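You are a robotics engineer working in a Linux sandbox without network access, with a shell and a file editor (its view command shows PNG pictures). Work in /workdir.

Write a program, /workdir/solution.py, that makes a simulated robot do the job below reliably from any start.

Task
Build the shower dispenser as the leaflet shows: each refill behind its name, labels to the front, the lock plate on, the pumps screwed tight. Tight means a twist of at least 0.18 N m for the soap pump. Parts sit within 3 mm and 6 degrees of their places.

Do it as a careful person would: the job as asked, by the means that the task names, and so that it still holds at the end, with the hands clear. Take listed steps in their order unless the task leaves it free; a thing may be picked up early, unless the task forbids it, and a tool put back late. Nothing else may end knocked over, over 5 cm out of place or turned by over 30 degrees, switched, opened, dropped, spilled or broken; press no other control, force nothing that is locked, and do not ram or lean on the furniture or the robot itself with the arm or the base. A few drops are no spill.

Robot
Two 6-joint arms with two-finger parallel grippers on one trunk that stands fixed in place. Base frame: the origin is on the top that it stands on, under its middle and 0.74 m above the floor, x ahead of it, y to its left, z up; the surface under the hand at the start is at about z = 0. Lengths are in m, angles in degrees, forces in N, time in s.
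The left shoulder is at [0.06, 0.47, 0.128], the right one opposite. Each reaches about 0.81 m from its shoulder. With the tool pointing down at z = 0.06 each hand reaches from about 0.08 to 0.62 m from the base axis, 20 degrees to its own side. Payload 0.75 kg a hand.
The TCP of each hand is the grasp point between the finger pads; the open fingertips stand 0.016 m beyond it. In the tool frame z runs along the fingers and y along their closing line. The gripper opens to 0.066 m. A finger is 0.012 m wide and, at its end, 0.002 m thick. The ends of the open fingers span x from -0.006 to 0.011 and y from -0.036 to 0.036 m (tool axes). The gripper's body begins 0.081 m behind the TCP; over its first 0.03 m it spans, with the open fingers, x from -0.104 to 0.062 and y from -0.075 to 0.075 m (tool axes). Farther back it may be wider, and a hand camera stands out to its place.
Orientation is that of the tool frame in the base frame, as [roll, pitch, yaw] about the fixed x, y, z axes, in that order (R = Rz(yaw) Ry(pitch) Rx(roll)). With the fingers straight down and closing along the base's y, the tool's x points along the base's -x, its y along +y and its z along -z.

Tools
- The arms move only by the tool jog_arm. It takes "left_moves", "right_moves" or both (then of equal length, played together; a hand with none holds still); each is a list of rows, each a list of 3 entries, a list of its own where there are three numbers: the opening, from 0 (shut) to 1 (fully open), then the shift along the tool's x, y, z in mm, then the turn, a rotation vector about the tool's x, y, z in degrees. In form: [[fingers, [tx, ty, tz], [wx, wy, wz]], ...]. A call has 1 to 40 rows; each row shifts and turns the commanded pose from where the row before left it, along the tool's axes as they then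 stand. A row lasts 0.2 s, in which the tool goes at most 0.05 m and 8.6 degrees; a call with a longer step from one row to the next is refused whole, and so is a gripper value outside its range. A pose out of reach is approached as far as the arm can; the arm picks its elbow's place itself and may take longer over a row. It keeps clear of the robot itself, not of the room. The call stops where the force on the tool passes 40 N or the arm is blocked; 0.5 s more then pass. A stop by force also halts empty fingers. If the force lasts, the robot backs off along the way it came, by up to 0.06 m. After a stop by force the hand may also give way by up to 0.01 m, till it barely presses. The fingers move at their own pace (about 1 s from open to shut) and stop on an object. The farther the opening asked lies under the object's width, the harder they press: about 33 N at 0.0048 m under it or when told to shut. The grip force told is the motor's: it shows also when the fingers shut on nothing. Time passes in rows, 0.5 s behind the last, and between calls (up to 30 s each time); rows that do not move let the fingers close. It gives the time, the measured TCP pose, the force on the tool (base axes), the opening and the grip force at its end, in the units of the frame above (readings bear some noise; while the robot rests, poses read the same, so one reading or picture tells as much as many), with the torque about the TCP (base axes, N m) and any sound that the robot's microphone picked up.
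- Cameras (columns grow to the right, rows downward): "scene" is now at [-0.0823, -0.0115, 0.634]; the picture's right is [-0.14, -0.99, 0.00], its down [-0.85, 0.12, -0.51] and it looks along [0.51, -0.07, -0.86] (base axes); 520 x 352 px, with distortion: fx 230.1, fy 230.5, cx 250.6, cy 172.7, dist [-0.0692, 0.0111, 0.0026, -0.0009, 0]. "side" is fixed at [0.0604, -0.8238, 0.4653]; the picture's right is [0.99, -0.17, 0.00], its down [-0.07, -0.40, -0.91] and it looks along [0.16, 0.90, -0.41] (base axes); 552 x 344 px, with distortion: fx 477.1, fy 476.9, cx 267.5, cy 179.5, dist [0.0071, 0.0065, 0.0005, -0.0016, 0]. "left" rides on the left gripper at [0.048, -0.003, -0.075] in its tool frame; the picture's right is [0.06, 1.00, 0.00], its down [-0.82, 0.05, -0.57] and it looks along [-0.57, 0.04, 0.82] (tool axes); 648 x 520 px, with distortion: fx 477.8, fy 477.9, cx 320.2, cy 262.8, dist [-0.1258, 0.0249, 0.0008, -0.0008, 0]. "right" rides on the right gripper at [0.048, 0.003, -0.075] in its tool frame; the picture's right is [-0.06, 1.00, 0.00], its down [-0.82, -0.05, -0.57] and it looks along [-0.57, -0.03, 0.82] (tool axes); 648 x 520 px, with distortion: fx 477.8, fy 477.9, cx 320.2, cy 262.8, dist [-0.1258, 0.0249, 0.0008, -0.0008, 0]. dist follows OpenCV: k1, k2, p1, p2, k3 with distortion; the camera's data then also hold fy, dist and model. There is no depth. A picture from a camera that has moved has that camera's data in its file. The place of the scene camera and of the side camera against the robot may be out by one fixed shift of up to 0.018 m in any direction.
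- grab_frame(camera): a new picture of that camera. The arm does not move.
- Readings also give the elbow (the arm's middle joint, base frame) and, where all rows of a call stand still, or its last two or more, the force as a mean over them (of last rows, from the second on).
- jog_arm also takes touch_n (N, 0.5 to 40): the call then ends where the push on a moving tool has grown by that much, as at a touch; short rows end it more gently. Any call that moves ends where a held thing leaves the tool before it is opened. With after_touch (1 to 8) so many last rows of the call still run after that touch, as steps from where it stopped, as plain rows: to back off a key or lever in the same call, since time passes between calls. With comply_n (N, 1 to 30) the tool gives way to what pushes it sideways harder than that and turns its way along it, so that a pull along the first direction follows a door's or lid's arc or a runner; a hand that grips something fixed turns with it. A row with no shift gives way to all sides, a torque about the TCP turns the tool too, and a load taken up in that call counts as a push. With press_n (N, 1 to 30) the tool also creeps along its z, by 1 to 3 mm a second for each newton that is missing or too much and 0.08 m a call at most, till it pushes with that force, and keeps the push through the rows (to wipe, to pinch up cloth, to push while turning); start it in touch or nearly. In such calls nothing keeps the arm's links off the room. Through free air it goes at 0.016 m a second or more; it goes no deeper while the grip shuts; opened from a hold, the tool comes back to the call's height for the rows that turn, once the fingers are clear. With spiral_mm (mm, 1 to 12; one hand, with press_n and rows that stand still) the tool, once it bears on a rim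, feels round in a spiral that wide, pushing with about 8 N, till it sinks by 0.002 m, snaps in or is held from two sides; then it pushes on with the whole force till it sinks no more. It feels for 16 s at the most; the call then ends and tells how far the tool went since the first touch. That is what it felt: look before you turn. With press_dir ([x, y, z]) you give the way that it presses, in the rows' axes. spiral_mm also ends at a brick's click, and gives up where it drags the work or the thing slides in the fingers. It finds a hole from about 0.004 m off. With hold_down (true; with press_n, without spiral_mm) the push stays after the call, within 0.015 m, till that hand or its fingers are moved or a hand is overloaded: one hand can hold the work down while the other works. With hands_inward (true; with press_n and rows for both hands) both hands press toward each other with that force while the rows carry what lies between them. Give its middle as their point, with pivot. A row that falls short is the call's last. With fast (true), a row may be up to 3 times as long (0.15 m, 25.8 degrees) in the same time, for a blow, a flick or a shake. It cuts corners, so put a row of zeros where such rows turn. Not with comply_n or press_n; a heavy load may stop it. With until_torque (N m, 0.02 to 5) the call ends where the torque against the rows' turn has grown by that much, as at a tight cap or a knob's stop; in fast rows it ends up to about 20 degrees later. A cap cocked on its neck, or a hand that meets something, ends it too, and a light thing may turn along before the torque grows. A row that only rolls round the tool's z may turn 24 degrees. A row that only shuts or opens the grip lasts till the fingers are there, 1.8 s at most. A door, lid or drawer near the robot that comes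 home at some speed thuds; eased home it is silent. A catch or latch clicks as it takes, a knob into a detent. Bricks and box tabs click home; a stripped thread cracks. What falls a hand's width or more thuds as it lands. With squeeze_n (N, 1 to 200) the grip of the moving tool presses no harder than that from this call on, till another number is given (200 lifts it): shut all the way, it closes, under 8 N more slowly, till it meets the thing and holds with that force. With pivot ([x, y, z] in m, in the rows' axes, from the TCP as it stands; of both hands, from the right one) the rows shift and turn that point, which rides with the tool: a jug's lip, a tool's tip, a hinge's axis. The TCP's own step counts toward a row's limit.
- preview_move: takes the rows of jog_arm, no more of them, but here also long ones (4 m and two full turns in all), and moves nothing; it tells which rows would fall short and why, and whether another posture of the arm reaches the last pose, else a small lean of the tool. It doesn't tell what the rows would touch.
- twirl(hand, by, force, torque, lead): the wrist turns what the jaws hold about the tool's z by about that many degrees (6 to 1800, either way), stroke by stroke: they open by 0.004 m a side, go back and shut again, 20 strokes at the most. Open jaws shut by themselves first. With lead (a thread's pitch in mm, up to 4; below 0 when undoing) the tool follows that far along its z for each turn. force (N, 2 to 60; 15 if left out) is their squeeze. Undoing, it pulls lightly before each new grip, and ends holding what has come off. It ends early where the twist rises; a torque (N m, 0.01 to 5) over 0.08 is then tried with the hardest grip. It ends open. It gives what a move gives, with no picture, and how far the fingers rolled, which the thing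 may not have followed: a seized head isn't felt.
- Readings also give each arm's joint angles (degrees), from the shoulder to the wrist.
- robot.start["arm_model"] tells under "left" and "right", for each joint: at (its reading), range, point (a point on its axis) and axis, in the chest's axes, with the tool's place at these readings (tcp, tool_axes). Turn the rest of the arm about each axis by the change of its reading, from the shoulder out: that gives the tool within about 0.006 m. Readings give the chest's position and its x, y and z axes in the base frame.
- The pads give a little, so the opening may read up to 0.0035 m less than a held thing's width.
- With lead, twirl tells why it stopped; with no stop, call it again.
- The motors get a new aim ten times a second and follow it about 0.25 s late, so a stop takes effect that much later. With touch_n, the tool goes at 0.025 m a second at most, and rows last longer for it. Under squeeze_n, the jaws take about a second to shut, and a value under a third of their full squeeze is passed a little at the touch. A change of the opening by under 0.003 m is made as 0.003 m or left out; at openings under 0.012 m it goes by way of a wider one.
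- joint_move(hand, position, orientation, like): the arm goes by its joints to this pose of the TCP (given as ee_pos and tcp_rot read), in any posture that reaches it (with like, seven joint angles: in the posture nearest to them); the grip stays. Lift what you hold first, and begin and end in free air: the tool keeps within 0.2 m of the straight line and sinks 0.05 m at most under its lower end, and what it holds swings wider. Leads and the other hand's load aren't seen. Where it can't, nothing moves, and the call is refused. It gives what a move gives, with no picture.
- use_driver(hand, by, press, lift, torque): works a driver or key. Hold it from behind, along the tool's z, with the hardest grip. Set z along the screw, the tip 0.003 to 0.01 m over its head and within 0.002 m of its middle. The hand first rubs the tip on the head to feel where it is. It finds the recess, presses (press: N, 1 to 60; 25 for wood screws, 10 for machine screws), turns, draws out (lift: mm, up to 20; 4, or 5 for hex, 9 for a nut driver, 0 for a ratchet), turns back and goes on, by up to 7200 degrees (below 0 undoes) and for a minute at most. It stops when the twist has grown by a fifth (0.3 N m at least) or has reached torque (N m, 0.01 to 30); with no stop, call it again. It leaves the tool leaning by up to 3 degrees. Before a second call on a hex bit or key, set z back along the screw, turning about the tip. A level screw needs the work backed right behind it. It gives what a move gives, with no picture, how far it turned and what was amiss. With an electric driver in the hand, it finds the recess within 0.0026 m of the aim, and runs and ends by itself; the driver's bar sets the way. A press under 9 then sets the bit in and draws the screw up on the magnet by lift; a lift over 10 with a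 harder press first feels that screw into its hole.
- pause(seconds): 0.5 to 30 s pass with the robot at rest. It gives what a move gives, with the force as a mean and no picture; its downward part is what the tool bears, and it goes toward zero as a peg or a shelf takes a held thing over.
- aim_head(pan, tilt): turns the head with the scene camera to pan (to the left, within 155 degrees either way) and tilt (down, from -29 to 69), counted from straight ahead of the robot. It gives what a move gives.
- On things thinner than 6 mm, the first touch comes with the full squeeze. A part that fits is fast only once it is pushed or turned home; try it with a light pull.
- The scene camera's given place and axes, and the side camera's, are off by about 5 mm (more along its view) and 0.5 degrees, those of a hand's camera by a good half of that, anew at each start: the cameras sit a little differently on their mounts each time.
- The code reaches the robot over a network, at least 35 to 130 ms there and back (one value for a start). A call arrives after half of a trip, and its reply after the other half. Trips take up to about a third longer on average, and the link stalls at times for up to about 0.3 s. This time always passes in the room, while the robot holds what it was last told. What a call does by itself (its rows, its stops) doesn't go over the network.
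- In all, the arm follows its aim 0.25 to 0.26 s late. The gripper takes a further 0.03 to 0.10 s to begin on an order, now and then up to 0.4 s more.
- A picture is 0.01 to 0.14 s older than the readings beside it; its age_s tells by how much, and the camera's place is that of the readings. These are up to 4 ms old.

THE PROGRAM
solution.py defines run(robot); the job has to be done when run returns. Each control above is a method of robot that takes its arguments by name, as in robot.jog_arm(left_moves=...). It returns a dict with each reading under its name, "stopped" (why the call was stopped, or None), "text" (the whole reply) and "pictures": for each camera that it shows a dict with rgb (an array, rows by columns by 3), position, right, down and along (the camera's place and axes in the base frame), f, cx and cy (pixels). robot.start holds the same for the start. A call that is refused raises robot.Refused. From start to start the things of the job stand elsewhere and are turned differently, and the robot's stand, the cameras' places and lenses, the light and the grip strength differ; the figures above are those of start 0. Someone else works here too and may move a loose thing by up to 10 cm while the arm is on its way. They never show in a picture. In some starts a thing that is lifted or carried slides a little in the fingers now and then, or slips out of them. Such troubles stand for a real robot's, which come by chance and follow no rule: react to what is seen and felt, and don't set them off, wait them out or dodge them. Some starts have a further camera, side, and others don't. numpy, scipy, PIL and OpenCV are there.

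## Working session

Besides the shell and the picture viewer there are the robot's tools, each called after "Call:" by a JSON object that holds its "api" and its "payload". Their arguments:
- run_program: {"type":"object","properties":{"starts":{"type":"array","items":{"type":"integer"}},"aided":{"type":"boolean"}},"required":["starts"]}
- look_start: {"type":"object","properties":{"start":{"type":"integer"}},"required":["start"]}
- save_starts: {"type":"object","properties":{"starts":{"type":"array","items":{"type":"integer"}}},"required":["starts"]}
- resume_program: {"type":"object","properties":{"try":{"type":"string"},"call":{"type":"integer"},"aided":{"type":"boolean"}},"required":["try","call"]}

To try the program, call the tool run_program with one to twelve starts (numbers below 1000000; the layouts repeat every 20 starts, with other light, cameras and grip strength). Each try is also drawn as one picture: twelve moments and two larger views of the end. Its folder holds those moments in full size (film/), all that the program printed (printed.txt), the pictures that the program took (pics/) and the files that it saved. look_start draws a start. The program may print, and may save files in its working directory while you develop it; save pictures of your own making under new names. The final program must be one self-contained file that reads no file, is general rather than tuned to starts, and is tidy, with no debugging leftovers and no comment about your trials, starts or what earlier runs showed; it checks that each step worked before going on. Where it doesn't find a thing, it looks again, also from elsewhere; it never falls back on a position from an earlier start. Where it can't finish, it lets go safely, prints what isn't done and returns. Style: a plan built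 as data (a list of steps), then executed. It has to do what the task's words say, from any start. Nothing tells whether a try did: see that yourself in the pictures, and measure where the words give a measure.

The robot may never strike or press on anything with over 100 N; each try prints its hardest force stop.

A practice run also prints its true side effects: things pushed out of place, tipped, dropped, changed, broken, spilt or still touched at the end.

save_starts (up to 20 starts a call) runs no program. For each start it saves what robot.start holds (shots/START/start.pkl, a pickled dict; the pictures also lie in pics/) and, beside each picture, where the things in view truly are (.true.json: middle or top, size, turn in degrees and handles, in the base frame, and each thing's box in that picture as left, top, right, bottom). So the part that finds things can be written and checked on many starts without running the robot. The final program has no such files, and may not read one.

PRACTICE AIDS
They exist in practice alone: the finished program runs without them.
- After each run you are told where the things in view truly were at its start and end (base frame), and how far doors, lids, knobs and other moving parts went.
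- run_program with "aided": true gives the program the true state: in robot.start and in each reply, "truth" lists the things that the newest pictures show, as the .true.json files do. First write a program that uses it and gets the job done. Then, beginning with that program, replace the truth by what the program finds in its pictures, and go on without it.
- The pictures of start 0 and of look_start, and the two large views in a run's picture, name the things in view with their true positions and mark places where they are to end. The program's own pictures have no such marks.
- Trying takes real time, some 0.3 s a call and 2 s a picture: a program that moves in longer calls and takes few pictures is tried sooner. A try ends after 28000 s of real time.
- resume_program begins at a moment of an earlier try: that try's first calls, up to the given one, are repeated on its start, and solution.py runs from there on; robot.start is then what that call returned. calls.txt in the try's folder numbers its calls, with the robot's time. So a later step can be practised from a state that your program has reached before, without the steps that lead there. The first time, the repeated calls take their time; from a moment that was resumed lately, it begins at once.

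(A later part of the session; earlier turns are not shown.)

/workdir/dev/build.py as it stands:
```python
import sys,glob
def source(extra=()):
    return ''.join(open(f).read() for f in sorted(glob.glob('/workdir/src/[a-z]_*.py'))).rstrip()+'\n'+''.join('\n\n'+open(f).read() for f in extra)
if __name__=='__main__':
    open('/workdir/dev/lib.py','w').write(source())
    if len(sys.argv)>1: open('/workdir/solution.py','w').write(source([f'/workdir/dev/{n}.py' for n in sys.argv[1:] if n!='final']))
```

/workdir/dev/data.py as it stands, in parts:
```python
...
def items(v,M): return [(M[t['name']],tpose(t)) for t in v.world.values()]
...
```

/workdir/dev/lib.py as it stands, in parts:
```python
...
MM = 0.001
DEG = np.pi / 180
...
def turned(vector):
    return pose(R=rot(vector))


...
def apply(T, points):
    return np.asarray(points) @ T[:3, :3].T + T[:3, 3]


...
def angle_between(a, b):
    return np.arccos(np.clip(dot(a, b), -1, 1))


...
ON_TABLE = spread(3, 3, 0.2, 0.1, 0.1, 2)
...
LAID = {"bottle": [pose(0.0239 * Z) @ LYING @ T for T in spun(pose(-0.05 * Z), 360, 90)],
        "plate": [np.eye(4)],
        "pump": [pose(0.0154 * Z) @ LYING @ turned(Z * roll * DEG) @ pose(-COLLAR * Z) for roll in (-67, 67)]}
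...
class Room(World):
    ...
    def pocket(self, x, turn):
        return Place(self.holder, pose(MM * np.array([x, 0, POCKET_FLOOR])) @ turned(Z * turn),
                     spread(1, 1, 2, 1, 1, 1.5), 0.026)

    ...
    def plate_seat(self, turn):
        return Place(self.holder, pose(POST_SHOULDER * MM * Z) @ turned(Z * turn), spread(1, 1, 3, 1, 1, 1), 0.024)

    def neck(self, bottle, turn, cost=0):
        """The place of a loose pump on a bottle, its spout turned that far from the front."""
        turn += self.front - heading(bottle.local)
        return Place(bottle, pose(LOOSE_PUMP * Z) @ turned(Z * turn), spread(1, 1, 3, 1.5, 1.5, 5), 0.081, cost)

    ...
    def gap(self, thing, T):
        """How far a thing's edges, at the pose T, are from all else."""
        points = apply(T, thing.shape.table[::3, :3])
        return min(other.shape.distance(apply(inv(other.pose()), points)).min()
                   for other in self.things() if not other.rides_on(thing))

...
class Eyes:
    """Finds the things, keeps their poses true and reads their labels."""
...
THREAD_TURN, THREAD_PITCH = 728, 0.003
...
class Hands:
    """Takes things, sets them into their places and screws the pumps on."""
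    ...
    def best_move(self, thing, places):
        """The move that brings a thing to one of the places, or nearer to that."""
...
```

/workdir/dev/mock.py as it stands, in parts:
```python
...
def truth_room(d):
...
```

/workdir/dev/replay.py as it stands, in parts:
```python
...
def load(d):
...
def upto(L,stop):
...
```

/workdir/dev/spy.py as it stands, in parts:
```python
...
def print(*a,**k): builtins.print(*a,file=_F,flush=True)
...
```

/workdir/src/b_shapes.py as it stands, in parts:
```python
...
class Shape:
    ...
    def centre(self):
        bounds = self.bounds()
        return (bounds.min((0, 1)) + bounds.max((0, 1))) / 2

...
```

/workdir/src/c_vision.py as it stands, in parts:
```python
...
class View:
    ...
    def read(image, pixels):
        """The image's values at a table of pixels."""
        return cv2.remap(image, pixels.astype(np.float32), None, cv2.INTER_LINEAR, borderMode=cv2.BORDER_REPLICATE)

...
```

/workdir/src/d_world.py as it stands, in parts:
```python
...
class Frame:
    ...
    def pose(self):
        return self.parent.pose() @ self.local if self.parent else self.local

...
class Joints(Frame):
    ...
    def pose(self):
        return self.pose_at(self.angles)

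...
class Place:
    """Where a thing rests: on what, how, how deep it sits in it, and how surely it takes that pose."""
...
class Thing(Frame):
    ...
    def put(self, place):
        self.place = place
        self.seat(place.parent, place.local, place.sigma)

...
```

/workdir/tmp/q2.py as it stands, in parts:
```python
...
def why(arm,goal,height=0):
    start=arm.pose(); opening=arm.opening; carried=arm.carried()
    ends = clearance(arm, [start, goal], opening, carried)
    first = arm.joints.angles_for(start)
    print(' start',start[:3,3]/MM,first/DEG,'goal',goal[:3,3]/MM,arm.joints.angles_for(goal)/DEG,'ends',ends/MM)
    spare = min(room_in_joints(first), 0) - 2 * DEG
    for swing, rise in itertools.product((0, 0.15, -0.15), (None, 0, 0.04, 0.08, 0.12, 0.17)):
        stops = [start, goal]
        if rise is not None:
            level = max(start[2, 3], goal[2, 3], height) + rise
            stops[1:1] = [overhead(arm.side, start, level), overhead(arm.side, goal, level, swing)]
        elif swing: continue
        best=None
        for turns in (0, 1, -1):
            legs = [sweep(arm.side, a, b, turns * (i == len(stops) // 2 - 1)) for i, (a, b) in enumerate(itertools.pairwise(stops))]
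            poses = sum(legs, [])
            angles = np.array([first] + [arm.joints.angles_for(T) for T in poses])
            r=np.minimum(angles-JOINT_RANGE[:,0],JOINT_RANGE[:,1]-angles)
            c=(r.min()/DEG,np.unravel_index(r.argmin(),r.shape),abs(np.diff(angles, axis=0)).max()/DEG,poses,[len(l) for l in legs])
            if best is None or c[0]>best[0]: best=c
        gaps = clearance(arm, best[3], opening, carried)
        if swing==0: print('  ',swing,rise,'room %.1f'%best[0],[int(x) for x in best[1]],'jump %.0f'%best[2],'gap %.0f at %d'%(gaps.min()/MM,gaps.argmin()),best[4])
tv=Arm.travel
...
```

```bash
cd /workdir && for f in mock t7 t8 replay spy drop dbg sm ed; do echo "#### $f"; cat dev/$f.py; done; ls runs | tail -30
```

```text
#### mock
import sys,glob; sys.path.insert(0,'/workdir/dev')
from lib import *
exec(open('/workdir/dev/dbg.py').read())
def truth_room(d):
    L=pickle.load(open(d+'/log.pkl','rb'))
    class Rb: start=L[0][2]
    tr=[o for n,k,o in L if n=='grab_frame' and k['camera']=='scene'][2]['truth']
    w=Room(); arms=[Arm(Rb,w,s) for s in SHOULDER]; arms[0].other,arms[1].other=arms[::-1]
    for a in arms: a.joints.angles=inverse(a.side,PARKED[a.side]); a.parked=True
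    by=lambda n:[t for t in tr if t['name']==n]
    for th,n in ((w.holder,'dispenser holder'),(w.stand,'pump stand'),(w.plate,'lock plate'),*[(b,b.name+' refill') for b in w.bottles]): th.put(Place(None,tpose(by(n)[0]),ON_TABLE))
    w.plate_rest.put(Place(None,w.plate.pose(),ON_TABLE))
    for p,t in zip(w.pumps,by('soap pump')):
        if t['tilt']<20: p.put(Place(w.stand,inv(w.stand.pose())@tpose(t),ON_TABLE,.062))
        else: p.put(Place(None,pose((.345,-.36,0))@turned(Z*-50*DEG)@RESTS['pump'][1][0],ON_TABLE))
    lf=[t for n,k,o in L for t in o.get('truth',[]) if t['name']=='leaflet'][0]
    w.leaflet.put(Place(None,pose(lf['centre']*np.array([1,1,0]))@turned(Z*lf['yaw']*DEG)@pose((0,-.0965,0))@turned(X*-30*DEG),ON_TABLE))
    w.front=0; w.pocket_of=dict(zip(('shampoo','conditioner','body wash'),POCKETS))
    return w,arms
#### t7
exec(open('/workdir/dev/mock.py').read())
def show(m): return 'NONE' if m is None else '%s%.0f/%.1f'%(m[1].side[0],angle_between(m[2][:3,2],-Z)/DEG,m[0])
for d in sorted(glob.glob('/workdir/runs/01[67]_start*'))[int(sys.argv[1]):int(sys.argv[2])]:
    w,arms=truth_room(d); out=[]; t0=time.time()
    def do(th,places):
        m=plan_move(arms,th,places); s=show(m)
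        if m is None or m[0]>3:
            r=plan_move(arms,th,places,w.stops(th)); s+='(relay '+show(r)+')'
        out.append(s); th.put(m[3] if m else places[0])
    order=sorted(w.bottles,key=lambda b:w.pocket(w.pocket_of[b.name],0).pose()[1,3])
    for b in order: do(b,[w.pocket(w.pocket_of[b.name],0)])
    out.append('|'); do(w.plate,[w.plate_seat(k) for k in (0,np.pi)])
    for b,p in zip(order[::-1],sorted(w.pumps,key=lambda p:p.parent is None)):
        out.append('|'); do(p,[w.neck(b,8*DEG)]); left=690; S=[]
        while left>0 and len(S)<14:
            s=plan_stroke(arms,p,left)
            if s is None: S.append('NONE'); break
            S.append('%s%.0f:%.0f'%(s[0].side[0],angle_between(s[1][:3,2],-Z)/DEG,s[2])); left-=s[2]; p.local=p.local@turned(-Z*s[2]*DEG)
        s=plan_stroke(arms,p,55,30); S.append('F '+('NONE' if s is None else '%s%.0f:%.0f'%(s[0].side[0],angle_between(s[1][:3,2],-Z)/DEG,s[2]))); p.local=p.local@turned(-Z*30*DEG)
        out.append(' '.join(S))
    print(d[-3:],' '.join(out),'%.0fs'%(time.time()-t0),flush=True)
#### t8
# detection over the 20 layouts' parked scene pictures: true merit / best false merit
import sys,glob; sys.path.insert(0,'/workdir/dev')
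from lib import *
exec(open('/workdir/dev/dbg.py').read())
NAMES={'holder':'dispenser holder','plate':'lock plate','pump':'soap pump','stand':'pump stand','leaflet':'leaflet'}
for d in sorted(glob.glob('/workdir/runs/01[67]_start*'))[int(sys.argv[1]):int(sys.argv[2])]:
    L=pickle.load(open(d+'/log.pkl','rb'))
    o=[o for n,k,o in L if n=='grab_frame' and k['camera']=='scene'][2]
    class Rb:
        start=L[0][2]
        def aim_head(**k): pass
        def grab_frame(**k): return o
    job=Job(Rb)
    for a in job.arms: a.joints.angles=inverse(a.side,PARKED[a.side]); a.parked=True
    v=job.eyes.scene_view(); out=[]; M=[]
    m=job.eyes.match
    def mm(v,t,p):
        r=m(v,t,p)
        if r[2]:
            n=NAMES.get(t.kind,t.name+' refill'); c=apply(v.camera.pose()@r[2]['pose'],OFF.get(n,(0,0,.162)))
            M.append((r[0],min(np.linalg.norm((c-x['centre'])[:2]) for _,_,oo in L for x in oo.get('truth',[]) if x['name']==n)<.03))
        return r
    job.eyes.match=mm
    for th in job.room.parts:
        M.clear(); job.eyes.find(v,th,SURE)
        out.append('%s %2.0f/%2.0f'%(th.name[:2],100*max([a for a,b in M if b],default=0),100*max([a for a,b in M if not b],default=0)))
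    print(d[-3:],' '.join(out),flush=True)
#### replay
# offline replay of a run: load(dir) gives the log with pictures; upto(L, call) gives the job. LIB=020 uses that run's code.
import sys,glob,os,pickle; sys.path.insert(0,'/workdir/dev')
if os.environ.get('LIB'): exec(open('/workdir/dev/old/%s.py'%os.environ['LIB']).read().split('\nimport pickle,time')[0])
else: from lib import *
exec(open('/workdir/dev/dbg.py').read())
class Stop(BaseException): pass
class Pic(dict):
    def __getitem__(s,k):
        return cv2.imread(dict.__getitem__(s,'file'))[...,::-1].copy() if k=='rgb' else dict.__getitem__(s,k)
def load(d):
    d=glob.glob('/workdir/runs/'+d)[0]
    L=pickle.load(open(d+'/log.pkl','rb'))
    fs=sorted(glob.glob(d+'/pics/*.png'),key=lambda f:int(os.path.basename(f).split('_')[0]))
    fs=[f for f in fs if not os.path.basename(f).startswith('000')]
    for c in L[0][2]['pictures']: L[0][2]['pictures'][c]=Pic(L[0][2]['pictures'][c],file=f'{d}/pics/000_{c}.png')
    i=0
    for n,k,o in L:
        if n=='grab_frame':
            assert k['camera'] in os.path.basename(fs[i]),(fs[i],k)
            o['pictures'][k['camera']]=Pic(o['pictures'][k['camera']],file=fs[i]); i+=1
    return L
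class Replay:
    class Refused(Exception): pass
    def __init__(s,L,stop=1e9): s.L=L; s.start=L[0][2]; s.i=0; s.stop=stop
    def __getattr__(s,name):
        def f(**k):
            s.i+=1
            if s.i>s.stop or s.i>=len(s.L) or s.L[s.i][0]!=name or k.get('camera')!=s.L[s.i][1].get('camera'):
                print('replay ends at',s.i,name); raise Stop
            return s.L[s.i][2]
        return f
def upto(L,stop):
    jobs=[]; init=Job.__init__
    def hook(s,r): init(s,r); jobs.append(s)
    Job.__init__=hook
    try: run(Replay(L,stop))
    except Stop: pass
    finally: Job.__init__=init
    return jobs[0]
#### spy
import builtins
_F=open('spy.txt','w')
def print(*a,**k): builtins.print(*a,file=_F,flush=True)
NAMES={'holder':'dispenser holder','plate':'lock plate','pump':'soap pump','stand':'pump stand'}
def _err(th):
    n=NAMES.get(th.kind,th.name+' refill'); ts=[t for t in (_R.truth or []) if t['name']==n]
    if not ts: return ''
    c=apply(th.pose(),OFF[n]); t=min(ts,key=lambda t:np.linalg.norm(c-t['centre'])); per=90 if th.kind=='bottle' else 360 if th.kind=='pump' else 180
    return '{%.1f %.1f %.1f %.1f t%.0f/%d}'%(*((c-t['centre'])/MM),(heading(th.pose())/DEG-t['yaw']+per/2)%per-per/2,angle_between(th.pose()[:3,2],Z)/DEG,t['tilt'])
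def _n(): return '#%d'%(len(_R.log)-1)
def spy(cls,name,after=None,before=None):
    f=getattr(cls,name); static=isinstance(cls.__dict__[name],staticmethod)
    def g(*a,**k):
        if before: before(*a,**k)
        o=f(*a,**k)
        if after: after(o,*a,**k)
        return o
    setattr(cls,name,staticmethod(g) if static else g)
def _track(o,s,view,doubted=()):
    print(_n(),'  see',' '.join('%s%s %.2f%s'%('*'*(t in doubted),t.name[:5],v,_err(t) if t in doubted else '') for t,v in o.items()))
    cv2.imwrite('v%03d.jpg'%(len(_R.log)-1),draw(view,s.room,1))
spy(Eyes,'track',_track)
spy(Eyes,'detect',lambda o,s,v,t,c=False:print(_n(),'  detect',t.name+'+'*c,'%.2f'%o[0],o[1] and (o[1].parent and o[1].parent.name,apply(v.camera.pose()@o[2]['pose'],t.shape.centre())/MM,'askew'*(o[1].sigma is ASKEW),round(angle_between((v.camera.pose()@o[2]['pose'])[:3,2],Z)/DEG))))
spy(Hands,'shed',None,lambda s,a,t:print(_n(),'SHED',t.name))
spy(Job,'take',lambda o,s,st:o or print('FAILED',st.name),lambda s,st:print(_n(),'t=%.0f cpu=%.0f'%(max(o.get('time_s',0) for _,_,o in _R.log[-9:]),time.process_time()),'STEP',st.name))
spy(Job,'assembly_plan',None,lambda s:print(' signs',s.eyes.signs,'ink',{b.name:{f:np.round(v,2).tolist() for f,v in i.items()} for b,i in s.room.ink.items()},'offsets',[a.joints.offsets/DEG for a in s.arms]))
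spy(Hands,'pick',lambda o,s,a,t,g:print(_n(),'  picked',a.opening,'in hand',md(log(g@t.local))),lambda s,a,t,g:print(_n(),' pick',t.name,a.side,'tilt %.0f'%(angle_between(g[:3,2],-Z)/DEG)))
spy(Hands,'set_down',lambda o,s,a,t,p:print(_n(),'  set',md(log(inv(p.pose())@t.pose()))),lambda s,a,t,p:print(_n(),' set_down',t.name,'on',p.parent and p.parent.name,p.pose()[:3,3]/MM))
spy(Hands,'lower',lambda o,a,t,T,d:print(_n(),'  lowered',md(log(inv(T)@t.pose())),a.reply[a.side+'_ft_force']),lambda a,t,T,d:print(_n(),'  lower from',md(log(inv(T)@t.pose()))))
spy(Eyes,'peek',None,lambda s,a,b:print(_n(),'  peek'))
spy(World,'vagueness',lambda o,*a:print(_n(),'  vague %.2f'%(o/MM)))
spy(Hands,'twist',lambda o,a:_TW.append(round(float(o),2)))
_TW=[]
def _screw(o,s,b):
    print(_n(),'  stroke',[a.side for a in s.arms if not a.parked],'now %.0f'%s.screwed(b),'guess %.0f'%s.threads[b].turn,'z %.1f'%(s.room.pump_on(b).local[2,3]/MM),'tight',s.threads[b].tight,_TW); _TW.clear()
spy(Hands,'screw',_screw)
_run=run
def run(robot):
    global _R
    _R=Logged(robot)
    try: _run(_R)
    except Exception: traceback.print_exc(file=_F); builtins.print('CRASH')
    finally:
        _R.save(False); print('END calls',len(_R.log),'cpu %.0f'%time.process_time()); _F.close(); builtins.print(*open('spy.txt').read().split('\n')[-3:])
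#### drop
# practice only: lets each kind of thing fall once or twice at a random moment of its carrying
import os,zlib
_follow=Arm.follow; _plan={}; _rng=None
DROPS={'bottle':1,'plate':1,'pump':1}
def _dropping(s,waypoints,free=True,**o):
    global _rng
    if _rng is None: _rng=np.random.default_rng(zlib.crc32(str(s.robot.start['left_ee_pos']).encode())+SEED)
    th=s.load()
    if th is not None and DROPS.get(th.kind):
        if th not in _plan: _plan[th]=[_rng.integers(1,9) if (th.kind=='plate' or _rng.random()<.5 or sum(t.kind==th.kind for t in _plan)==2) else -1]
        _plan[th][0]-=1
        if _plan[th][0]==0:
            DROPS[th.kind]-=1
            _follow(s,list(waypoints)[:_rng.integers(1,len(waypoints)+1)],free,**o)
            print(_n(),'DROP',th.name,'at',th.pose()[:3,3]/MM)
            s.robot.jog_arm(**{s.side+'_moves':[[1,[0,0,0],[0,0,0]]]*3})
            s.robot.pause(seconds=1.5)
            try: s.jog([[0,[0,0,0],[0,0,0]]]*3)
            finally:
                r=s.robot.grab_frame(camera='scene')
                print(_n(),'LANDED',s.opening,[(t['name'],t['centre'],t['yaw'],t['tilt']) for t in r.get('truth',[]) if NAMES.get(th.kind,th.name) in t['name']])
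            return True
    return _follow(s,waypoints,free,**o)
Arm.follow=_dropping
SEED=1
#### dbg
import pickle,time,traceback
np.set_printoptions(precision=2,suppress=True,linewidth=200)
OFF={'dispenser holder':(0,0,.07),'shampoo refill':(0,0,.06),'conditioner refill':(0,0,.06),'body wash refill':(0,0,.06),'lock plate':(0,0,.003),'soap pump':(0,-.0065,.058),'pump stand':(0,0,.037)}
def tpose(t):
    R=rot(Z*DEG*t['yaw']); return pose(np.array(t['centre'])-R@OFF[t['name']],R)
def md(d): return np.r_[d[:3]/MM,d[3:]/DEG]
class Logged:
    def __init__(s,robot): s.r=robot; s.start=robot.start; s.Refused=robot.Refused; s.log=[('start',{},robot.start)]; s.truth=robot.start.get('truth')
    def __getattr__(s,name):
        def f(**k):
            o=getattr(s.r,name)(**k); s.log.append((name,k,o))
            if name=='grab_frame' and 'truth' in o: s.truth=o['truth']
            if o.get('stopped'): print('  #',len(s.log)-1,name,'STOP',o['stopped'])
            for l in o.get('text','').split('\n'):
                if 'sound' in l.lower() or 'heard' in l.lower(): print('  #',len(s.log)-1,l)
            return o
        return f
    def save(s,pics=True):
        for n,k,o in s.log:
            for p in o.get('pictures',{}).values(): p['rgb']=np.asarray(p['rgb'],np.uint8) if pics and 'rgb' in p else None
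        pickle.dump(s.log,open('log.pkl','wb'))
def draw(view,world,scale=1.5):
    im=(255*view.light[...,::-1]**(.6/2.2)).astype(np.uint8)
    im=cv2.resize(im,None,fx=scale,fy=scale,interpolation=cv2.INTER_CUBIC)
    for t in world.things():
        if not len(t.shape.table): continue
        e=view.outline(t.shape,world.relation(t,view.camera)[0],world.screens(view,t))
        for u in e['pixels']: cv2.circle(im,tuple(np.round(((u+.5)*scale-.5)*8).astype(int)),8,(0,0,255),-1,cv2.LINE_AA,3)
    return im
#### sm
# compact summary of spy logs: python dev/sm.py 019 [v]
import sys,glob,re
for d in sorted(glob.glob('/workdir/runs/'+sys.argv[1]+'*')):
    print('==',d.split('/')[-1]); out=[]; low=[]
    for l in open(d+'/spy.txt'):
        l=l.rstrip(); n=l.split()[0] if l.strip() else ''
        if '  see' in l:
            for m in re.finditer(r'\*(\S+) +(-?\d\.\d\d)',l):
                if float(m[2])<.47: low.append(f'{n}{m[1]}{m[2]}')
        elif 'STEP' in l:
            if len(sys.argv)>2 and not 'see the' in l: out.append('\n'+n+' '+l.split('STEP')[1].strip()[:24]+':')
        elif ' pick ' in l: w=l.split(); out.append(f'{"" if len(sys.argv)>2 else chr(10)+n+" "}{w[2][:4]}-{w[-3][0]}{w[-1]}')
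        elif ' set_down ' in l: out.append('>'+l.split(' on ')[1][:4])
        elif ' lowered ' in l: out.append('%.0f'%float(l.split('[')[1].split()[2]))
        elif ' stroke ' in l:
            m=re.search(r"\['(.).*now (\S+) guess (\S+).*tight (\S+) (\[.*\])",l); t=eval(m[5])
            out.append(f'{m[1]}{m[2]}'+(f'({min(t):.2f}..{t[-1]:.2f},max{max(t):.2f})' if t else '')+'T'*(m[4]=='True'))
        elif ' vague ' in l: out.append('v'+l.split()[-1][:3])
        elif l.endswith('peek'): out.append('P')
        elif 'detect' in l:
            if int(n[1:])>12: out.append('D:'+l.split('detect')[1].split('(')[0].strip())
        elif any(k in l for k in ('picked','lower from','  set [',' signs')): pass
        else: out.append('!'+l.strip()[:110]+'!')
    print(' '.join(out)); print('low:',' '.join(low))
#### ed
def sub(f,a,b,n=1):
    import glob
    f=glob.glob('/workdir/src/'+f+'_*.py')[0] if len(f)==1 else f
    s=open(f).read(); assert s.count(a)==n,(f,a,s.count(a)); open(f,'w').write(s.replace(a,b))
016_start128
016_start129
017_start130
017_start131
017_start132
017_start133
017_start134
017_start135
017_start136
017_start137
017_start138
017_start139
018_start0
018_start2
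019_start1
019_start15
019_start2
019_start3
020_start10
020_start11
020_start12
020_start4
020_start7
020_start8
021_start13
021_start14
021_start16
021_start17
021_start18
021_start19
```

```bash
cd /workdir && sed -i "s/@RESTS\['pump'\]\[1\]\[0\]/@LAID['pump'][1]/" dev/mock.py && python dev/build.py && (OMP_NUM_THREADS=1 OPENBLAS_NUM_THREADS=1 timeout 560 python dev/t7.py 0 20 > tmp/t7.txt 2>&1 & OMP_NUM_THREADS=1 OPENBLAS_NUM_THREADS=1 timeout 560 python dev/t8.py 0 20 > tmp/t8.txt 2>&1; wait); cat tmp/t7.txt tmp/t8.txt
```

```text
120 r40/1.2 l30/0.7 l10/0.3 | r0/0.2 | r30/0.8 r0:322 r0:322 r0:45 F r0:55 | r0/0.3 r0:315 r0:322 r0:52 F r0:55 | r0/0.2 r0:322 r0:322 r0:45 F r0:55 12s
121 NONE(relay l0/2.2) l30/0.7 l10/0.5 | r0/0.2 | r20/0.7 l10:172 l10:172 l10:172 l10:172 F r10:55 | r10/0.3 r0:322 r0:322 r0:45 F r0:55 | r0/0.2 r0:322 r0:322 r0:45 F r0:55 16s
122 l30/0.7 l10/0.6 l0/0.2 | r10/0.3 | l60/2.5 r0:322 r0:322 l0:45 F l0:55 | r10/0.3 r0:315 r0:322 r0:52 F r0:55 | r0/0.2 r0:315 r10:322 r0:52 F r0:55 12s
123 r30/0.8 NONE(relay l0/2.6) l20/0.4 | r0/0.2 | r20/0.5 r0:322 r0:322 r0:45 F r0:55 | r0/0.2 r0:322 r0:322 r0:45 F r0:55 | r0/0.2 r0:322 r0:322 r0:45 F r0:55 15s
124 l30/0.8 l10/0.3 l0/0.2 | r10/0.3 | l60/3.1(relay r0/1.9) l0:240 l0:322 l0:128 F l0:55 | r30/0.8 r10:158 l20:150 l30:158 r10:128 r10:98 F r10:55 | r0/0.3 r0:315 r0:322 r0:52 F r0:55 15s
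125 l10/0.3 l10/0.3 l0/0.2 | l30/1.5 | r30/0.7 l0:248 l0:330 l0:112 F l0:55 | r10/0.3 r0:300 r0:322 r0:68 F l0:55 | r0/0.2 r0:300 r0:322 r0:68 F r0:55 13s
126 r40/1.2 l30/0.7 l10/0.3 | r0/0.2 | r20/0.6 l10:180 l10:180 l10:180 l10:150 F l0:55 | r0/0.2 r0:322 r0:322 r0:45 F r0:55 | r0/0.2 r0:330 r0:330 r0:30 F r0:55 12s
127 l30/0.8 l10/0.3 l0/0.2 | l10/0.3 | r40/1.2 l0:270 l0:330 l0:90 F l0:55 | r20/0.4 l0:270 l0:322 l0:98 F l0:55 | r10/0.3 r0:330 r0:330 r0:30 F r0:55 11s
128 l20/0.4 l0/0.2 l0/0.2 | l10/0.3 | r60/3.7(relay NONE) l0:248 l0:322 l0:120 F l0:55 | r30/0.9 l0:255 l0:322 l0:112 F l0:55 | r10/0.3 r0:322 r0:322 r0:45 F r0:55 13s
129 l10/0.3 l0/0.2 l0/0.2 | l0/0.2 | r40/1.2 l0:248 l0:322 l0:120 F l0:55 | r20/0.5 l0:255 l0:330 l0:105 F l0:55 | r10/0.3 r0:322 r0:322 r0:45 F r0:55 12s
130 l30/1.2 l10/0.3 l0/0.2 | r0/0.2 | r50/3.2(relay r0/1.4) l0:240 l0:322 l0:128 F l0:55 | r10/0.3 r0:300 r0:322 r0:68 F r0:55 | r0/0.2 r0:308 r0:330 r0:52 F r0:55 15s
131 r50/2.2 l20/0.4 l0/0.2 | r0/0.2 | r30/0.8 l0:262 l0:322 l0:105 F l0:55 | r10/0.3 r0:315 r0:322 r0:52 F r0:55 | r0/0.2 r0:322 r0:322 r0:45 F r0:55 14s
132 l40/1.6 l20/0.5 l10/0.3 | r0/0.2 | r30/0.9 l0:262 l0:330 l0:98 F l0:55 | r10/0.3 r0:322 r0:322 r0:45 F r0:55 | r0/0.2 r0:322 r0:330 r0:38 F r0:55 13s
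133 NONE(relay l0/2.9) l30/1.0 l10/0.3 | r10/0.3 | r30/0.8 l20:150 l20:150 l20:150 r30:120 l20:120 F l20:55 | r20/0.4 r0:322 r0:322 r0:45 F r0:55 | r0/0.2 r0:330 r0:330 r0:30 F r0:55 17s
134 r40/3.1(relay l0/1.4) l30/0.7 l10/0.3 | r0/0.2 | r20/0.5 l10:150 l20:165 r10:120 r10:172 r10:82 F r10:55 | r10/0.3 r0:322 r0:322 r0:45 F r0:55 | r0/0.2 r0:322 r0:322 r0:45 F r0:55 18s
135 l10/0.3 l0/0.2 l10/0.3 | l0/0.2 | r40/1.2 l0:255 l0:330 l0:105 F l0:55 | r20/0.4 l0:262 l0:330 l0:98 F l0:55 | NONE(relay r60/2.3) r0:322 r0:322 r0:45 F r0:55 15s
136 l30/0.9 l10/0.3 l10/0.3 | r0/0.2 | r30/0.7 l0:262 l0:322 l0:105 F l0:55 | r10/0.3 r0:322 r0:322 r0:45 F r0:55 | r0/0.2 r0:322 r0:322 r0:45 F r0:55 13s
137 r30/1.3 l20/0.5 l0/0.2 | r0/0.2 | r20/0.4 r0:315 r0:322 l0:52 F l0:55 | r0/0.2 r0:322 r0:322 r0:45 F r0:55 | r0/0.2 r0:322 r0:322 r0:45 F r0:55 14s
138 l30/0.7 l10/0.3 l10/0.4 | r0/0.2 | r20/0.7 l0:292 l0:322 l0:75 F l0:55 | r10/0.3 r0:322 r0:322 r0:45 F r0:55 | r0/0.2 r0:322 r10:322 r0:45 F r0:55 13s
139 l30/0.7 l10/0.3 l10/0.3 | r10/0.3 | r40/1.2 l0:248 l0:322 l0:120 F l0:55 | r20/0.4 l20:158 l20:158 l20:158 r10:128 r10:90 F r10:55 | r10/0.3 r0:322 r0:322 r0:45 F r0:55 15s
120 le 93/53 ho 88/44 pu 75/51 sh 89/26 bo 85/ 0 co 89/36 lo 83/48 pu 88/ 0 pu 87/ 0 pu 86/ 0
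121 le 83/44 ho 92/55 pu 79/56 sh 87/ 0 bo 86/ 0 co 82/41 lo 80/46 pu 88/ 0 pu 88/ 0 pu 87/ 0
122 le 90/56 ho 81/45 pu 76/55 sh 87/ 0 bo 87/ 0 co 88/40 lo 87/48 pu 87/ 0 pu 86/ 0 pu 84/ 0
123 le 91/75 ho 84/30 pu 79/41 sh 76/42 bo 88/ 0 co 89/37 lo 81/45 pu 88/ 0 pu 87/ 0 pu 87/ 0
124 le 85/58 ho 83/47 pu 67/56 sh 84/ 0 bo 73/ 0 co 86/41 lo 82/48 pu 88/ 0 pu 87/ 0 pu 88/ 0
125 le 96/61 ho 88/55 pu 82/56 sh 88/ 0 bo 80/18 co 85/37 lo 89/38 pu 85/ 0 pu 84/ 0 pu 84/ 0
126 le 96/59 ho 83/52 pu 79/59 sh 77/ 0 bo 73/ 0 co 88/39 lo 80/47 pu 87/ 0 pu 87/ 0 pu 86/ 0
127 le 98/52 ho 89/25 pu 81/52 sh 93/40 bo 75/ 0 co 90/38 lo 78/45 pu 88/ 0 pu 87/ 0 pu 86/ 0
128 le 89/59 ho 81/42 pu 77/50 sh 82/ 0 bo 85/ 0 co 86/38 lo 78/42 pu 88/ 0 pu 87/ 0 pu 87/ 0
129 le 91/57 ho 88/53 pu 80/57 sh 82/ 0 bo 78/ 0 co 88/41 lo 86/45 pu 87/ 0 pu 86/ 0 pu 85/ 0
130 le 87/44 ho 85/49 pu 82/58 sh 67/ 0 bo 82/ 0 co 89/36 lo 82/44 pu 88/ 0 pu 87/ 0 pu 87/ 0
131 le 89/48 ho 82/51 pu 78/51 sh 80/ 0 bo 83/ 0 co 82/37 lo 82/45 pu 88/ 0 pu 88/ 0 pu 87/ 0
132 le 92/47 ho 83/46 pu 76/58 sh 72/21 bo 81/ 0 co 87/39 lo 82/45 pu 89/ 0 pu 88/ 0 pu 88/ 0
133 le 79/58 ho 90/56 pu 83/51 sh 66/ 0 bo 80/ 0 co 91/55 lo 78/39 pu 90/ 0 pu 88/ 0 pu 86/ 0
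134 le 86/65 ho 79/49 pu 77/59 sh 77/ 0 bo 77/ 0 co 91/33 lo 80/45 pu 88/ 0 pu 87/ 0 pu 86/ 0
135 le 95/51 ho 87/52 pu 83/45 sh 84/ 0 bo 87/ 0 co 87/39 lo 83/44 pu 86/52 pu 86/52 pu 93/52
136 le 89/51 ho 90/55 pu 79/54 sh 70/ 0 bo 83/ 0 co 88/39 lo 85/49 pu 88/ 0 pu 88/ 0 pu 88/ 0
137 le 94/55 ho 90/50 pu 73/53 sh 86/ 0 bo 86/ 0 co 87/38 lo 80/45 pu 87/ 0 pu 86/ 0 pu 85/ 0
138 le 92/44 ho 79/51 pu 78/56 sh 70/ 0 bo 77/ 0 co 85/38 lo 79/44 pu 87/ 0 pu 87/ 0 pu 87/ 0
```

```bash
cd /workdir && head -30 runs/021_start17/spy.txt | cut -c1-220; cat > tmp/r17.py <<'E'
exec(open('/workdir/dev/replay.py').read())
L=load('021_start17')
tr=Eyes.track
def t2(s,v,d=()):
    t0=time.time(); o=tr(s,v,d); print('see %.1fs'%(time.time()-t0),' '.join('%s %.2f'%(t.name[:5],x) for t,x in o.items())); return o
Eyes.track=t2
job=upto(L,30)
print([a.joints.offsets/DEG for a in job.arms])
E
OMP_NUM_THREADS=1 python tmp/r17.py
```

```text
#0 t=0 cpu=0 STEP see the right fingers
#8   see 
#8   detect leaflet 0.99 (None, array([ 460., -202.,    0.]))
#8   detect holder 0.89 (None, array([305., -65.,   0.]))
#8   detect pump stand 0.74 (None, array([ 255., -355.,    0.]))
#8   detect shampoo 0.85 (None, array([414.,  84.,   0.]))
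#8   detect body wash 0.82 (None, array([234., 144.,   0.]))
#8   detect conditioner 0.88 (None, array([442., 280.,   0.]))
#8   detect lock plate 0.83 (None, array([170., -88.,  16.]))
#8   detect pump 0.88 ('pump stand', array([ 257.76, -358.33,   11.98]))
#8   detect pump 0.87 ('pump stand', array([ 319.26, -378.22,   11.97]))
#8   detect pump 0.86 ('pump stand', array([ 195.43, -338.52,   11.96]))
#9 t=13 cpu=30 STEP see the left fingers
#10 t=13 cpu=31 STEP look over the pumps
#12   see pump 0.81 pump 0.25 *pump  0.39{35.3 -11.7 -0.0 0.7 t0/0} pump 0.88
#14   see *pump  0.36{45.7 -9.5 -0.1 0.8 t0/0} pump 0.06 pump 0.88 pump 0.74
#16   see pump 0.80 pump 0.08 *pump  0.39{46.1 -10.7 -0.1 0.9 t0/0} pump 0.72 holde 0.11 lock  0.00
#18   see pump 0.81 pump 0.05 *pump  0.37{46.5 -10.7 -0.1 0.9 t0/0} pump 0.79
#20   see *pump  0.39{47.3 -11.5 -0.1 0.9 t0/0} pump 0.78 pump 0.84 pump 0.05 lock  0.16 holde 0.07
#22   see *pump  0.44{47.5 -11.6 -0.1 0.9 t0/0} pump 0.78 pump 0.82 pump 0.02 lock  0.10
#24   see *pump  0.52{48.4 -11.3 -0.1 1.1 t0/0} pump 0.82 holde 0.06 pump 0.01 pump 0.76
#26   see *pump  0.53{48.5 -11.2 -0.1 1.1 t0/0} pump 0.88 pump 0.08
#26 t=61 cpu=35 STEP look over the holder
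#28   see *holde 0.09{42.6 -7.5 0.0 0.9 t0/0} shamp 0.21 condi 0.23
look over the holder: the holder is not where it was
#33   detect holder 0.89 (None, array([335., -75.,   0.]))
#35   see *holde 0.06{42.3 -7.6 0.0 0.9 t0/0} shamp 0.24 lock  0.13 condi 0.30
look over the holder: the holder is not where it was
#38   detect holder 0.90 (None, array([335., -75.,   0.]))
#40   see *holde 0.05{42.0 -7.6 0.0 0.9 t0/0} body  0.26 shamp 0.23 lock  0.14 condi 0.31
see 0.0s 
see 1.8s pump  0.88 pump 0.84 pump 0.78 pump 0.90
see 0.2s pump 0.91 pump  0.88 pump 0.78
see 0.2s pump 0.80 pump 0.75 pump  0.90 holde 0.84
see 0.1s pump 0.81 pump  0.84 pump 0.79
see 0.1s pump 0.78 pump 0.84 pump  0.80
see 0.1s pump 0.79 pump 0.81 pump  0.92
see 0.1s pump  0.90 pump 0.84 pump 0.83
see 0.0s pump 0.89 pump  0.92
see 0.3s holde 0.93 shamp 0.89
replay ends at 31 jog_arm
[array([0., 0., 0., 0., 0., 0.]), array([-0.16, -0.72,  0.19,  1.69, -0.46, -2.29])]
```

```bash
cd /workdir && cat > dev/t9.py <<'E'
# planning for fallen things at random spots: how many moves lead to the place
exec(open('/workdir/dev/mock.py').read())
rng=np.random.default_rng(int(sys.argv[1])); kind=sys.argv[2]
ds=sorted(glob.glob('/workdir/runs/01[67]_start*'))
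for k in range(int(sys.argv[3])):
    d=ds[rng.integers(20)]; w,arms=truth_room(d); H=Hands(w,arms,None); t0=time.time()
    order=sorted(w.bottles,key=lambda b:w.pocket(w.pocket_of[b.name],0).pose()[1,3])
    i=rng.integers(3) if kind=='bottle' else 3
    for b in order[:i]: b.put(w.pocket(w.pocket_of[b.name],0))
    if kind=='bottle': th=order[i]; places=[w.pocket(w.pocket_of[th.name],0)]
    elif kind=='plate': th=w.plate; places=[w.plate_seat(k) for k in (0,np.pi)]
    else:
        w.plate.put(w.plate_seat(0)); th=w.pumps[0]; places=[w.neck(order[rng.integers(3)],(THREAD_TURN+turn)*DEG,cost=5*bool(turn)) for turn in range(0,360,60)][:1]; b=places[0].parent
        places=[w.neck(b,(THREAD_TURN+turn)*DEG,cost=5*bool(turn)) for turn in range(0,360,60)]
    a,b=th.pose()[:3,3]*(1,1,0),places[0].pose()[:3,3]*(1,1,0)
    while 1:
        T=pose(a+rng.uniform(0,1)*(b-a)+rng.normal(0,.05,3)*(1,1,0))@turned(Z*rng.uniform(0,7))@LAID[kind][rng.integers(len(LAID[kind]))]
        if w.gap(th,T)>0.001: break
    th.put(Place(None,T,ON_TABLE)); out=[]
    for n in range(5):
        m=H.best_move(th,places)
        if m is None: out.append('NONE'); break
        out.append('%s%.0f/%.1f'%(m[1].side[0],angle_between(m[2][:3,2],-Z)/DEG,m[0]))
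        th.put(m[3]); H.relayed=m[3] not in places
        if m[3] in places: out.append('OK'); break
        out.append('up' if th.pose()[2,2]>.9 else 'bed')
    print(d[-3:],kind,np.round(apply(T,th.shape.centre())[:2],2),'gap %.0f'%(w.gap(th,T)/MM),' '.join(out),'%.0fs'%(time.time()-t0),flush=True)
E
export OMP_NUM_THREADS=1 OPENBLAS_NUM_THREADS=1; timeout 500 python dev/t9.py 0 bottle 20 > tmp/t9a.txt 2>&1; cat tmp/t9a.txt
```

```text
137 bottle [0.43 0.18] gap 104 l60/2.6 up l20/0.4 OK 3s
132 bottle [0.3  0.07] gap 11 NONE 13s
131 bottle [0.3  0.16] gap 30 l40/3.0 up l40/1.2 OK 3s
135 bottle [0.34 0.33] gap 82 l40/2.6 OK 0s
134 bottle [0.37 0.14] gap 22 NONE 20s
127 bottle [0.34 0.19] gap 10 l50/4.0 up l0/0.2 OK 4s
123 bottle [0.24 0.1 ] gap 53 l40/1.4 OK 0s
129 bottle [0.34 0.26] gap 24 l60/4.6 up l0/0.2 OK 6s
129 bottle [0.38 0.21] gap 18 NONE 13s
130 bottle [0.31 0.21] gap 28 l60/4.1 up l0/0.2 OK 4s
136 bottle [0.33 0.17] gap 43 l60/2.7 OK 0s
137 bottle [0.4  0.06] gap 18 r50/5.7 OK 5s
121 bottle [0.37 0.22] gap 81 l60/2.5 up l30/0.7 OK 3s
127 bottle [0.48 0.06] gap 26 r50/3.7 up r0/0.2 OK 4s
138 bottle [ 0.25 -0.06] gap 2 r50/1.5 OK 0s
120 bottle [0.23 0.11] gap 2 NONE 27s
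129 bottle [0.41 0.02] gap 2 r50/1.6 OK 0s
136 bottle [0.2  0.13] gap 7 l50/3.8 up l10/0.3 OK 4s
130 bottle [0.42 0.16] gap 4 NONE 19s
131 bottle [0.3  0.15] gap 24 l60/3.1 up l0/0.2 OK 4s
```

```bash
cd /workdir && export OMP_NUM_THREADS=1 OPENBLAS_NUM_THREADS=1; (timeout 560 python dev/t9.py 0 pump 24 > tmp/t9b.txt 2>&1 & timeout 560 python dev/t9.py 0 plate 24 > tmp/t9c.txt 2>&1; wait); cat tmp/t9b.txt tmp/t9c.txt; grep -h -E "DROP|LANDED|slipped" runs/02[01]*/spy.txt | cut -c1-330
```

```text
137 pump [ 0.2  -0.23] gap 1 NONE 13s
129 pump [ 0.18 -0.1 ] gap 26 NONE 21s
129 pump [ 0.28 -0.15] gap 16 l50/4.3 OK 3s
135 pump [ 0.32 -0.21] gap 4 NONE 18s
136 pump [ 0.13 -0.21] gap 3 NONE 16s
122 pump [ 0.21 -0.02] gap 3 NONE 11s
127 pump [ 0.22 -0.18] gap 28 r60/8.1 OK 2s
135 pump [ 0.27 -0.14] gap 12 NONE 15s
134 pump [ 0.23 -0.09] gap 2 NONE 20s
137 pump [ 0.19 -0.1 ] gap 7 NONE 19s
133 pump [ 0.18 -0.19] gap 34 NONE 28s
134 pump [ 0.29 -0.12] gap 17 NONE 14s
121 pump [ 0.34 -0.11] gap 7 NONE 9s
122 pump [ 0.13 -0.17] gap 36 l50/2.1 OK 1s
134 pump [ 0.27 -0.44] gap 8 NONE 17s
139 pump [ 0.27 -0.14] gap 8 NONE 18s
120 pump [ 0.06 -0.31] gap 12 r50/2.5 up r30/0.8 OK 3s
132 pump [ 0.3  -0.22] gap 6 l50/2.4 OK 0s
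139 pump [ 0.28 -0.11] gap 11 r50/2.3 up r20/0.4 OK 4s
130 pump [ 0.2 -0.2] gap 19 NONE 16s
120 pump [ 0.08 -0.22] gap 25 NONE 15s
139 pump [ 0.18 -0.21] gap 7 NONE 20s
128 pump [ 0.26 -0.21] gap 19 r60/1.9 OK 0s
137 pump [ 0.26 -0.26] gap 20 r60/2.6 up r20/0.6 OK 4s
137 plate [ 0.05 -0.1 ] gap 11 r10/2.1 OK 1s
132 plate [ 0.17 -0.05] gap 2 r10/2.5 OK 0s
125 plate [0.19 0.12] gap 12 NONE 7s
133 plate [ 0.29 -0.07] gap 10 r20/4.4 OK 3s
120 plate [ 0.13 -0.19] gap 6 r0/1.9 OK 0s
120 plate [ 0.23 -0.15] gap 8 r20/2.6 OK 0s
139 plate [ 0.18 -0.  ] gap 6 r10/2.1 OK 0s
137 plate [ 0.08 -0.04] gap 3 NONE 21s
132 plate [0.29 0.04] gap 8 NONE 7s
139 plate [0.31 0.14] gap 2 l20/6.2 up l10/2.2 OK 9s
127 plate [ 0.15 -0.01] gap 5 r10/2.2 OK 0s
126 plate [ 0.11 -0.02] gap 38 NONE 7s
126 plate [ 0.17 -0.08] gap 20 r0/1.9 OK 0s
138 plate [0.19 0.04] gap 2 r10/2.1 OK 0s
133 plate [ 0.32 -0.02] gap 8 NONE 7s
120 plate [ 0.26 -0.03] gap 13 NONE 7s
124 plate [ 0.26 -0.01] gap 15 l20/2.3 OK 0s
120 plate [ 0.09 -0.08] gap 27 r10/2.3 OK 0s
129 plate [0.11 0.17] gap 27 l0/1.9 OK 0s
133 plate [ 0.29 -0.11] gap 9 r10/2.1 OK 0s
135 plate [ 0.19 -0.16] gap 12 r10/2.3 OK 1s
138 plate [ 0.25 -0.05] gap 2 NONE 7s
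138 plate [ 0.21 -0.05] gap 2 r0/1.9 OK 0s
128 plate [0.18 0.08] gap 2 NONE 25s
put the lock plate on: the lock plate slipped out of the fingers
#142 DROP body wash at [232.14 177.23  27.66]
#146 LANDED 0.0204 [('body wash refill', [0.238, 0.174, 0.06], -69.0, 0)]
#258 DROP lock plate at [331.37 -32.14 146.36]
#262 LANDED 0.0 [('lock plate', [0.339, -0.035, 0.117], -97.0, 0)]
put the lock plate on: the lock plate slipped out of the fingers
#446 DROP pump at [334.09 -32.53 146.88]
#450 LANDED 0.0 [('soap pump', [0.355, 0.041, 0.104], 65.0, 0), ('soap pump', [0.251, -0.32, 0.07], -37.0, 2), ('soap pump', [0.346, -0.036, 0.11], 87.0, 0)]
set a pump on the conditioner: the pump slipped out of the fingers
#46 DROP body wash at [256.18 124.97  15.73]
#50 LANDED 0.0 [('body wash refill', [0.183, 0.12, 0.024], -85.0, 90)]
put the body wash behind its name: the body wash slipped out of the fingers
put the body wash behind its name: the body wash slipped out of the fingers
#103 DROP conditioner at [360.49  -3.07  81.05]
#107 LANDED 0.0 [('conditioner refill', [0.428, 0.011, 0.024], 96.0, 90)]
#154 DROP shampoo at [391.93 238.58  25.14]
#158 LANDED 0.0473 [('shampoo refill', [0.39, 0.239, 0.06], 124.0, 0)]
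#208 DROP lock plate at [261.51  15.5  161.37]
#212 LANDED 0.0 [('lock plate', [0.176, -0.011, 0.003], -54.0, 180)]
#339 DROP pump at [254.99  88.89 139.61]
#343 LANDED 0.0 [('soap pump', [0.23, -0.312, 0.07], 18.0, 2), ('soap pump', [0.291, -0.293, 0.07], 18.0, 2), ('soap pump', [0.244, 0.09, 0.11], -63.0, 0)]
set a pump on the shampoo: the pump slipped out of the fingers
#111 DROP conditioner at [375.76  -5.27  51.59]
#115 LANDED 0.0205 [('conditioner refill', [0.376, -0.005, 0.074], 89.0, 0)]
```

```bash
cd /workdir && grep -l "slipped\|left the tool\|leaves the tool" runs/*/spy.txt runs/*/printed.txt 2>/dev/null; for r in 020_start11 021_start14 021_start19 021_start18 021_start16; do echo == $r; grep -n -B4 -A3 "STOP" runs/$r/spy.txt | cut -c1-200 | head -40; done
```

```text
runs/019_start3/spy.txt
runs/020_start11/spy.txt
runs/021_start13/spy.txt
runs/021_start14/spy.txt
runs/021_start18/spy.txt
runs/009_start5/printed.txt
runs/012_start5/printed.txt
== 020_start11
97-#186   see *lock  0.75{1.8 1.1 0.6 0.4 t1/1}
98-#187   vague 1.28
99-#187   peek
100-#190   see lock  0.69 body  0.87 *holde 0.74{2.4 0.8 -0.0 0.1 t0/0}
101:  # 191 jog_arm STOP stopped in row 6 (right hand): the held thing left the tool; the commanded pose is now the measured one
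102-put the lock plate on: the lock plate slipped out of the fingers
103-#196   detect lock plate 0.72 (None, array([234., -80.,  16.]))
104-#196  pick lock plate right tilt 20
== 021_start14
59-#106   see *body  0.67{1.2 -1.2 -0.1 -1.3 t0/0} condi 0.70
60-#111   see *body  0.70{1.1 -1.4 0.3 -1.6 t1/0} condi 0.74
61-#111   picked 0.0473 in hand [ -0.45  -0.06 -26.96  -0.02  -0.74   0.68]
62-#111  set_down body wash on holder [ 389.78 -163.87   14.04]
63:  # 112 jog_arm STOP stopped in row 7 (right hand): the held thing left the tool; the commanded pose is now the measured one
64-put the body wash behind its name: the body wash slipped out of the fingers
65-#115   detect body wash 0.85 (None, array([128.4 , 100.91,  23.9 ]))
66-#118   see lock  0.72 holde 0.96 *body  0.89{1.3 -1.0 -0.5 -0.3 t90/90} pump  0.30
== 021_start19
== 021_start18
== 021_start16
```

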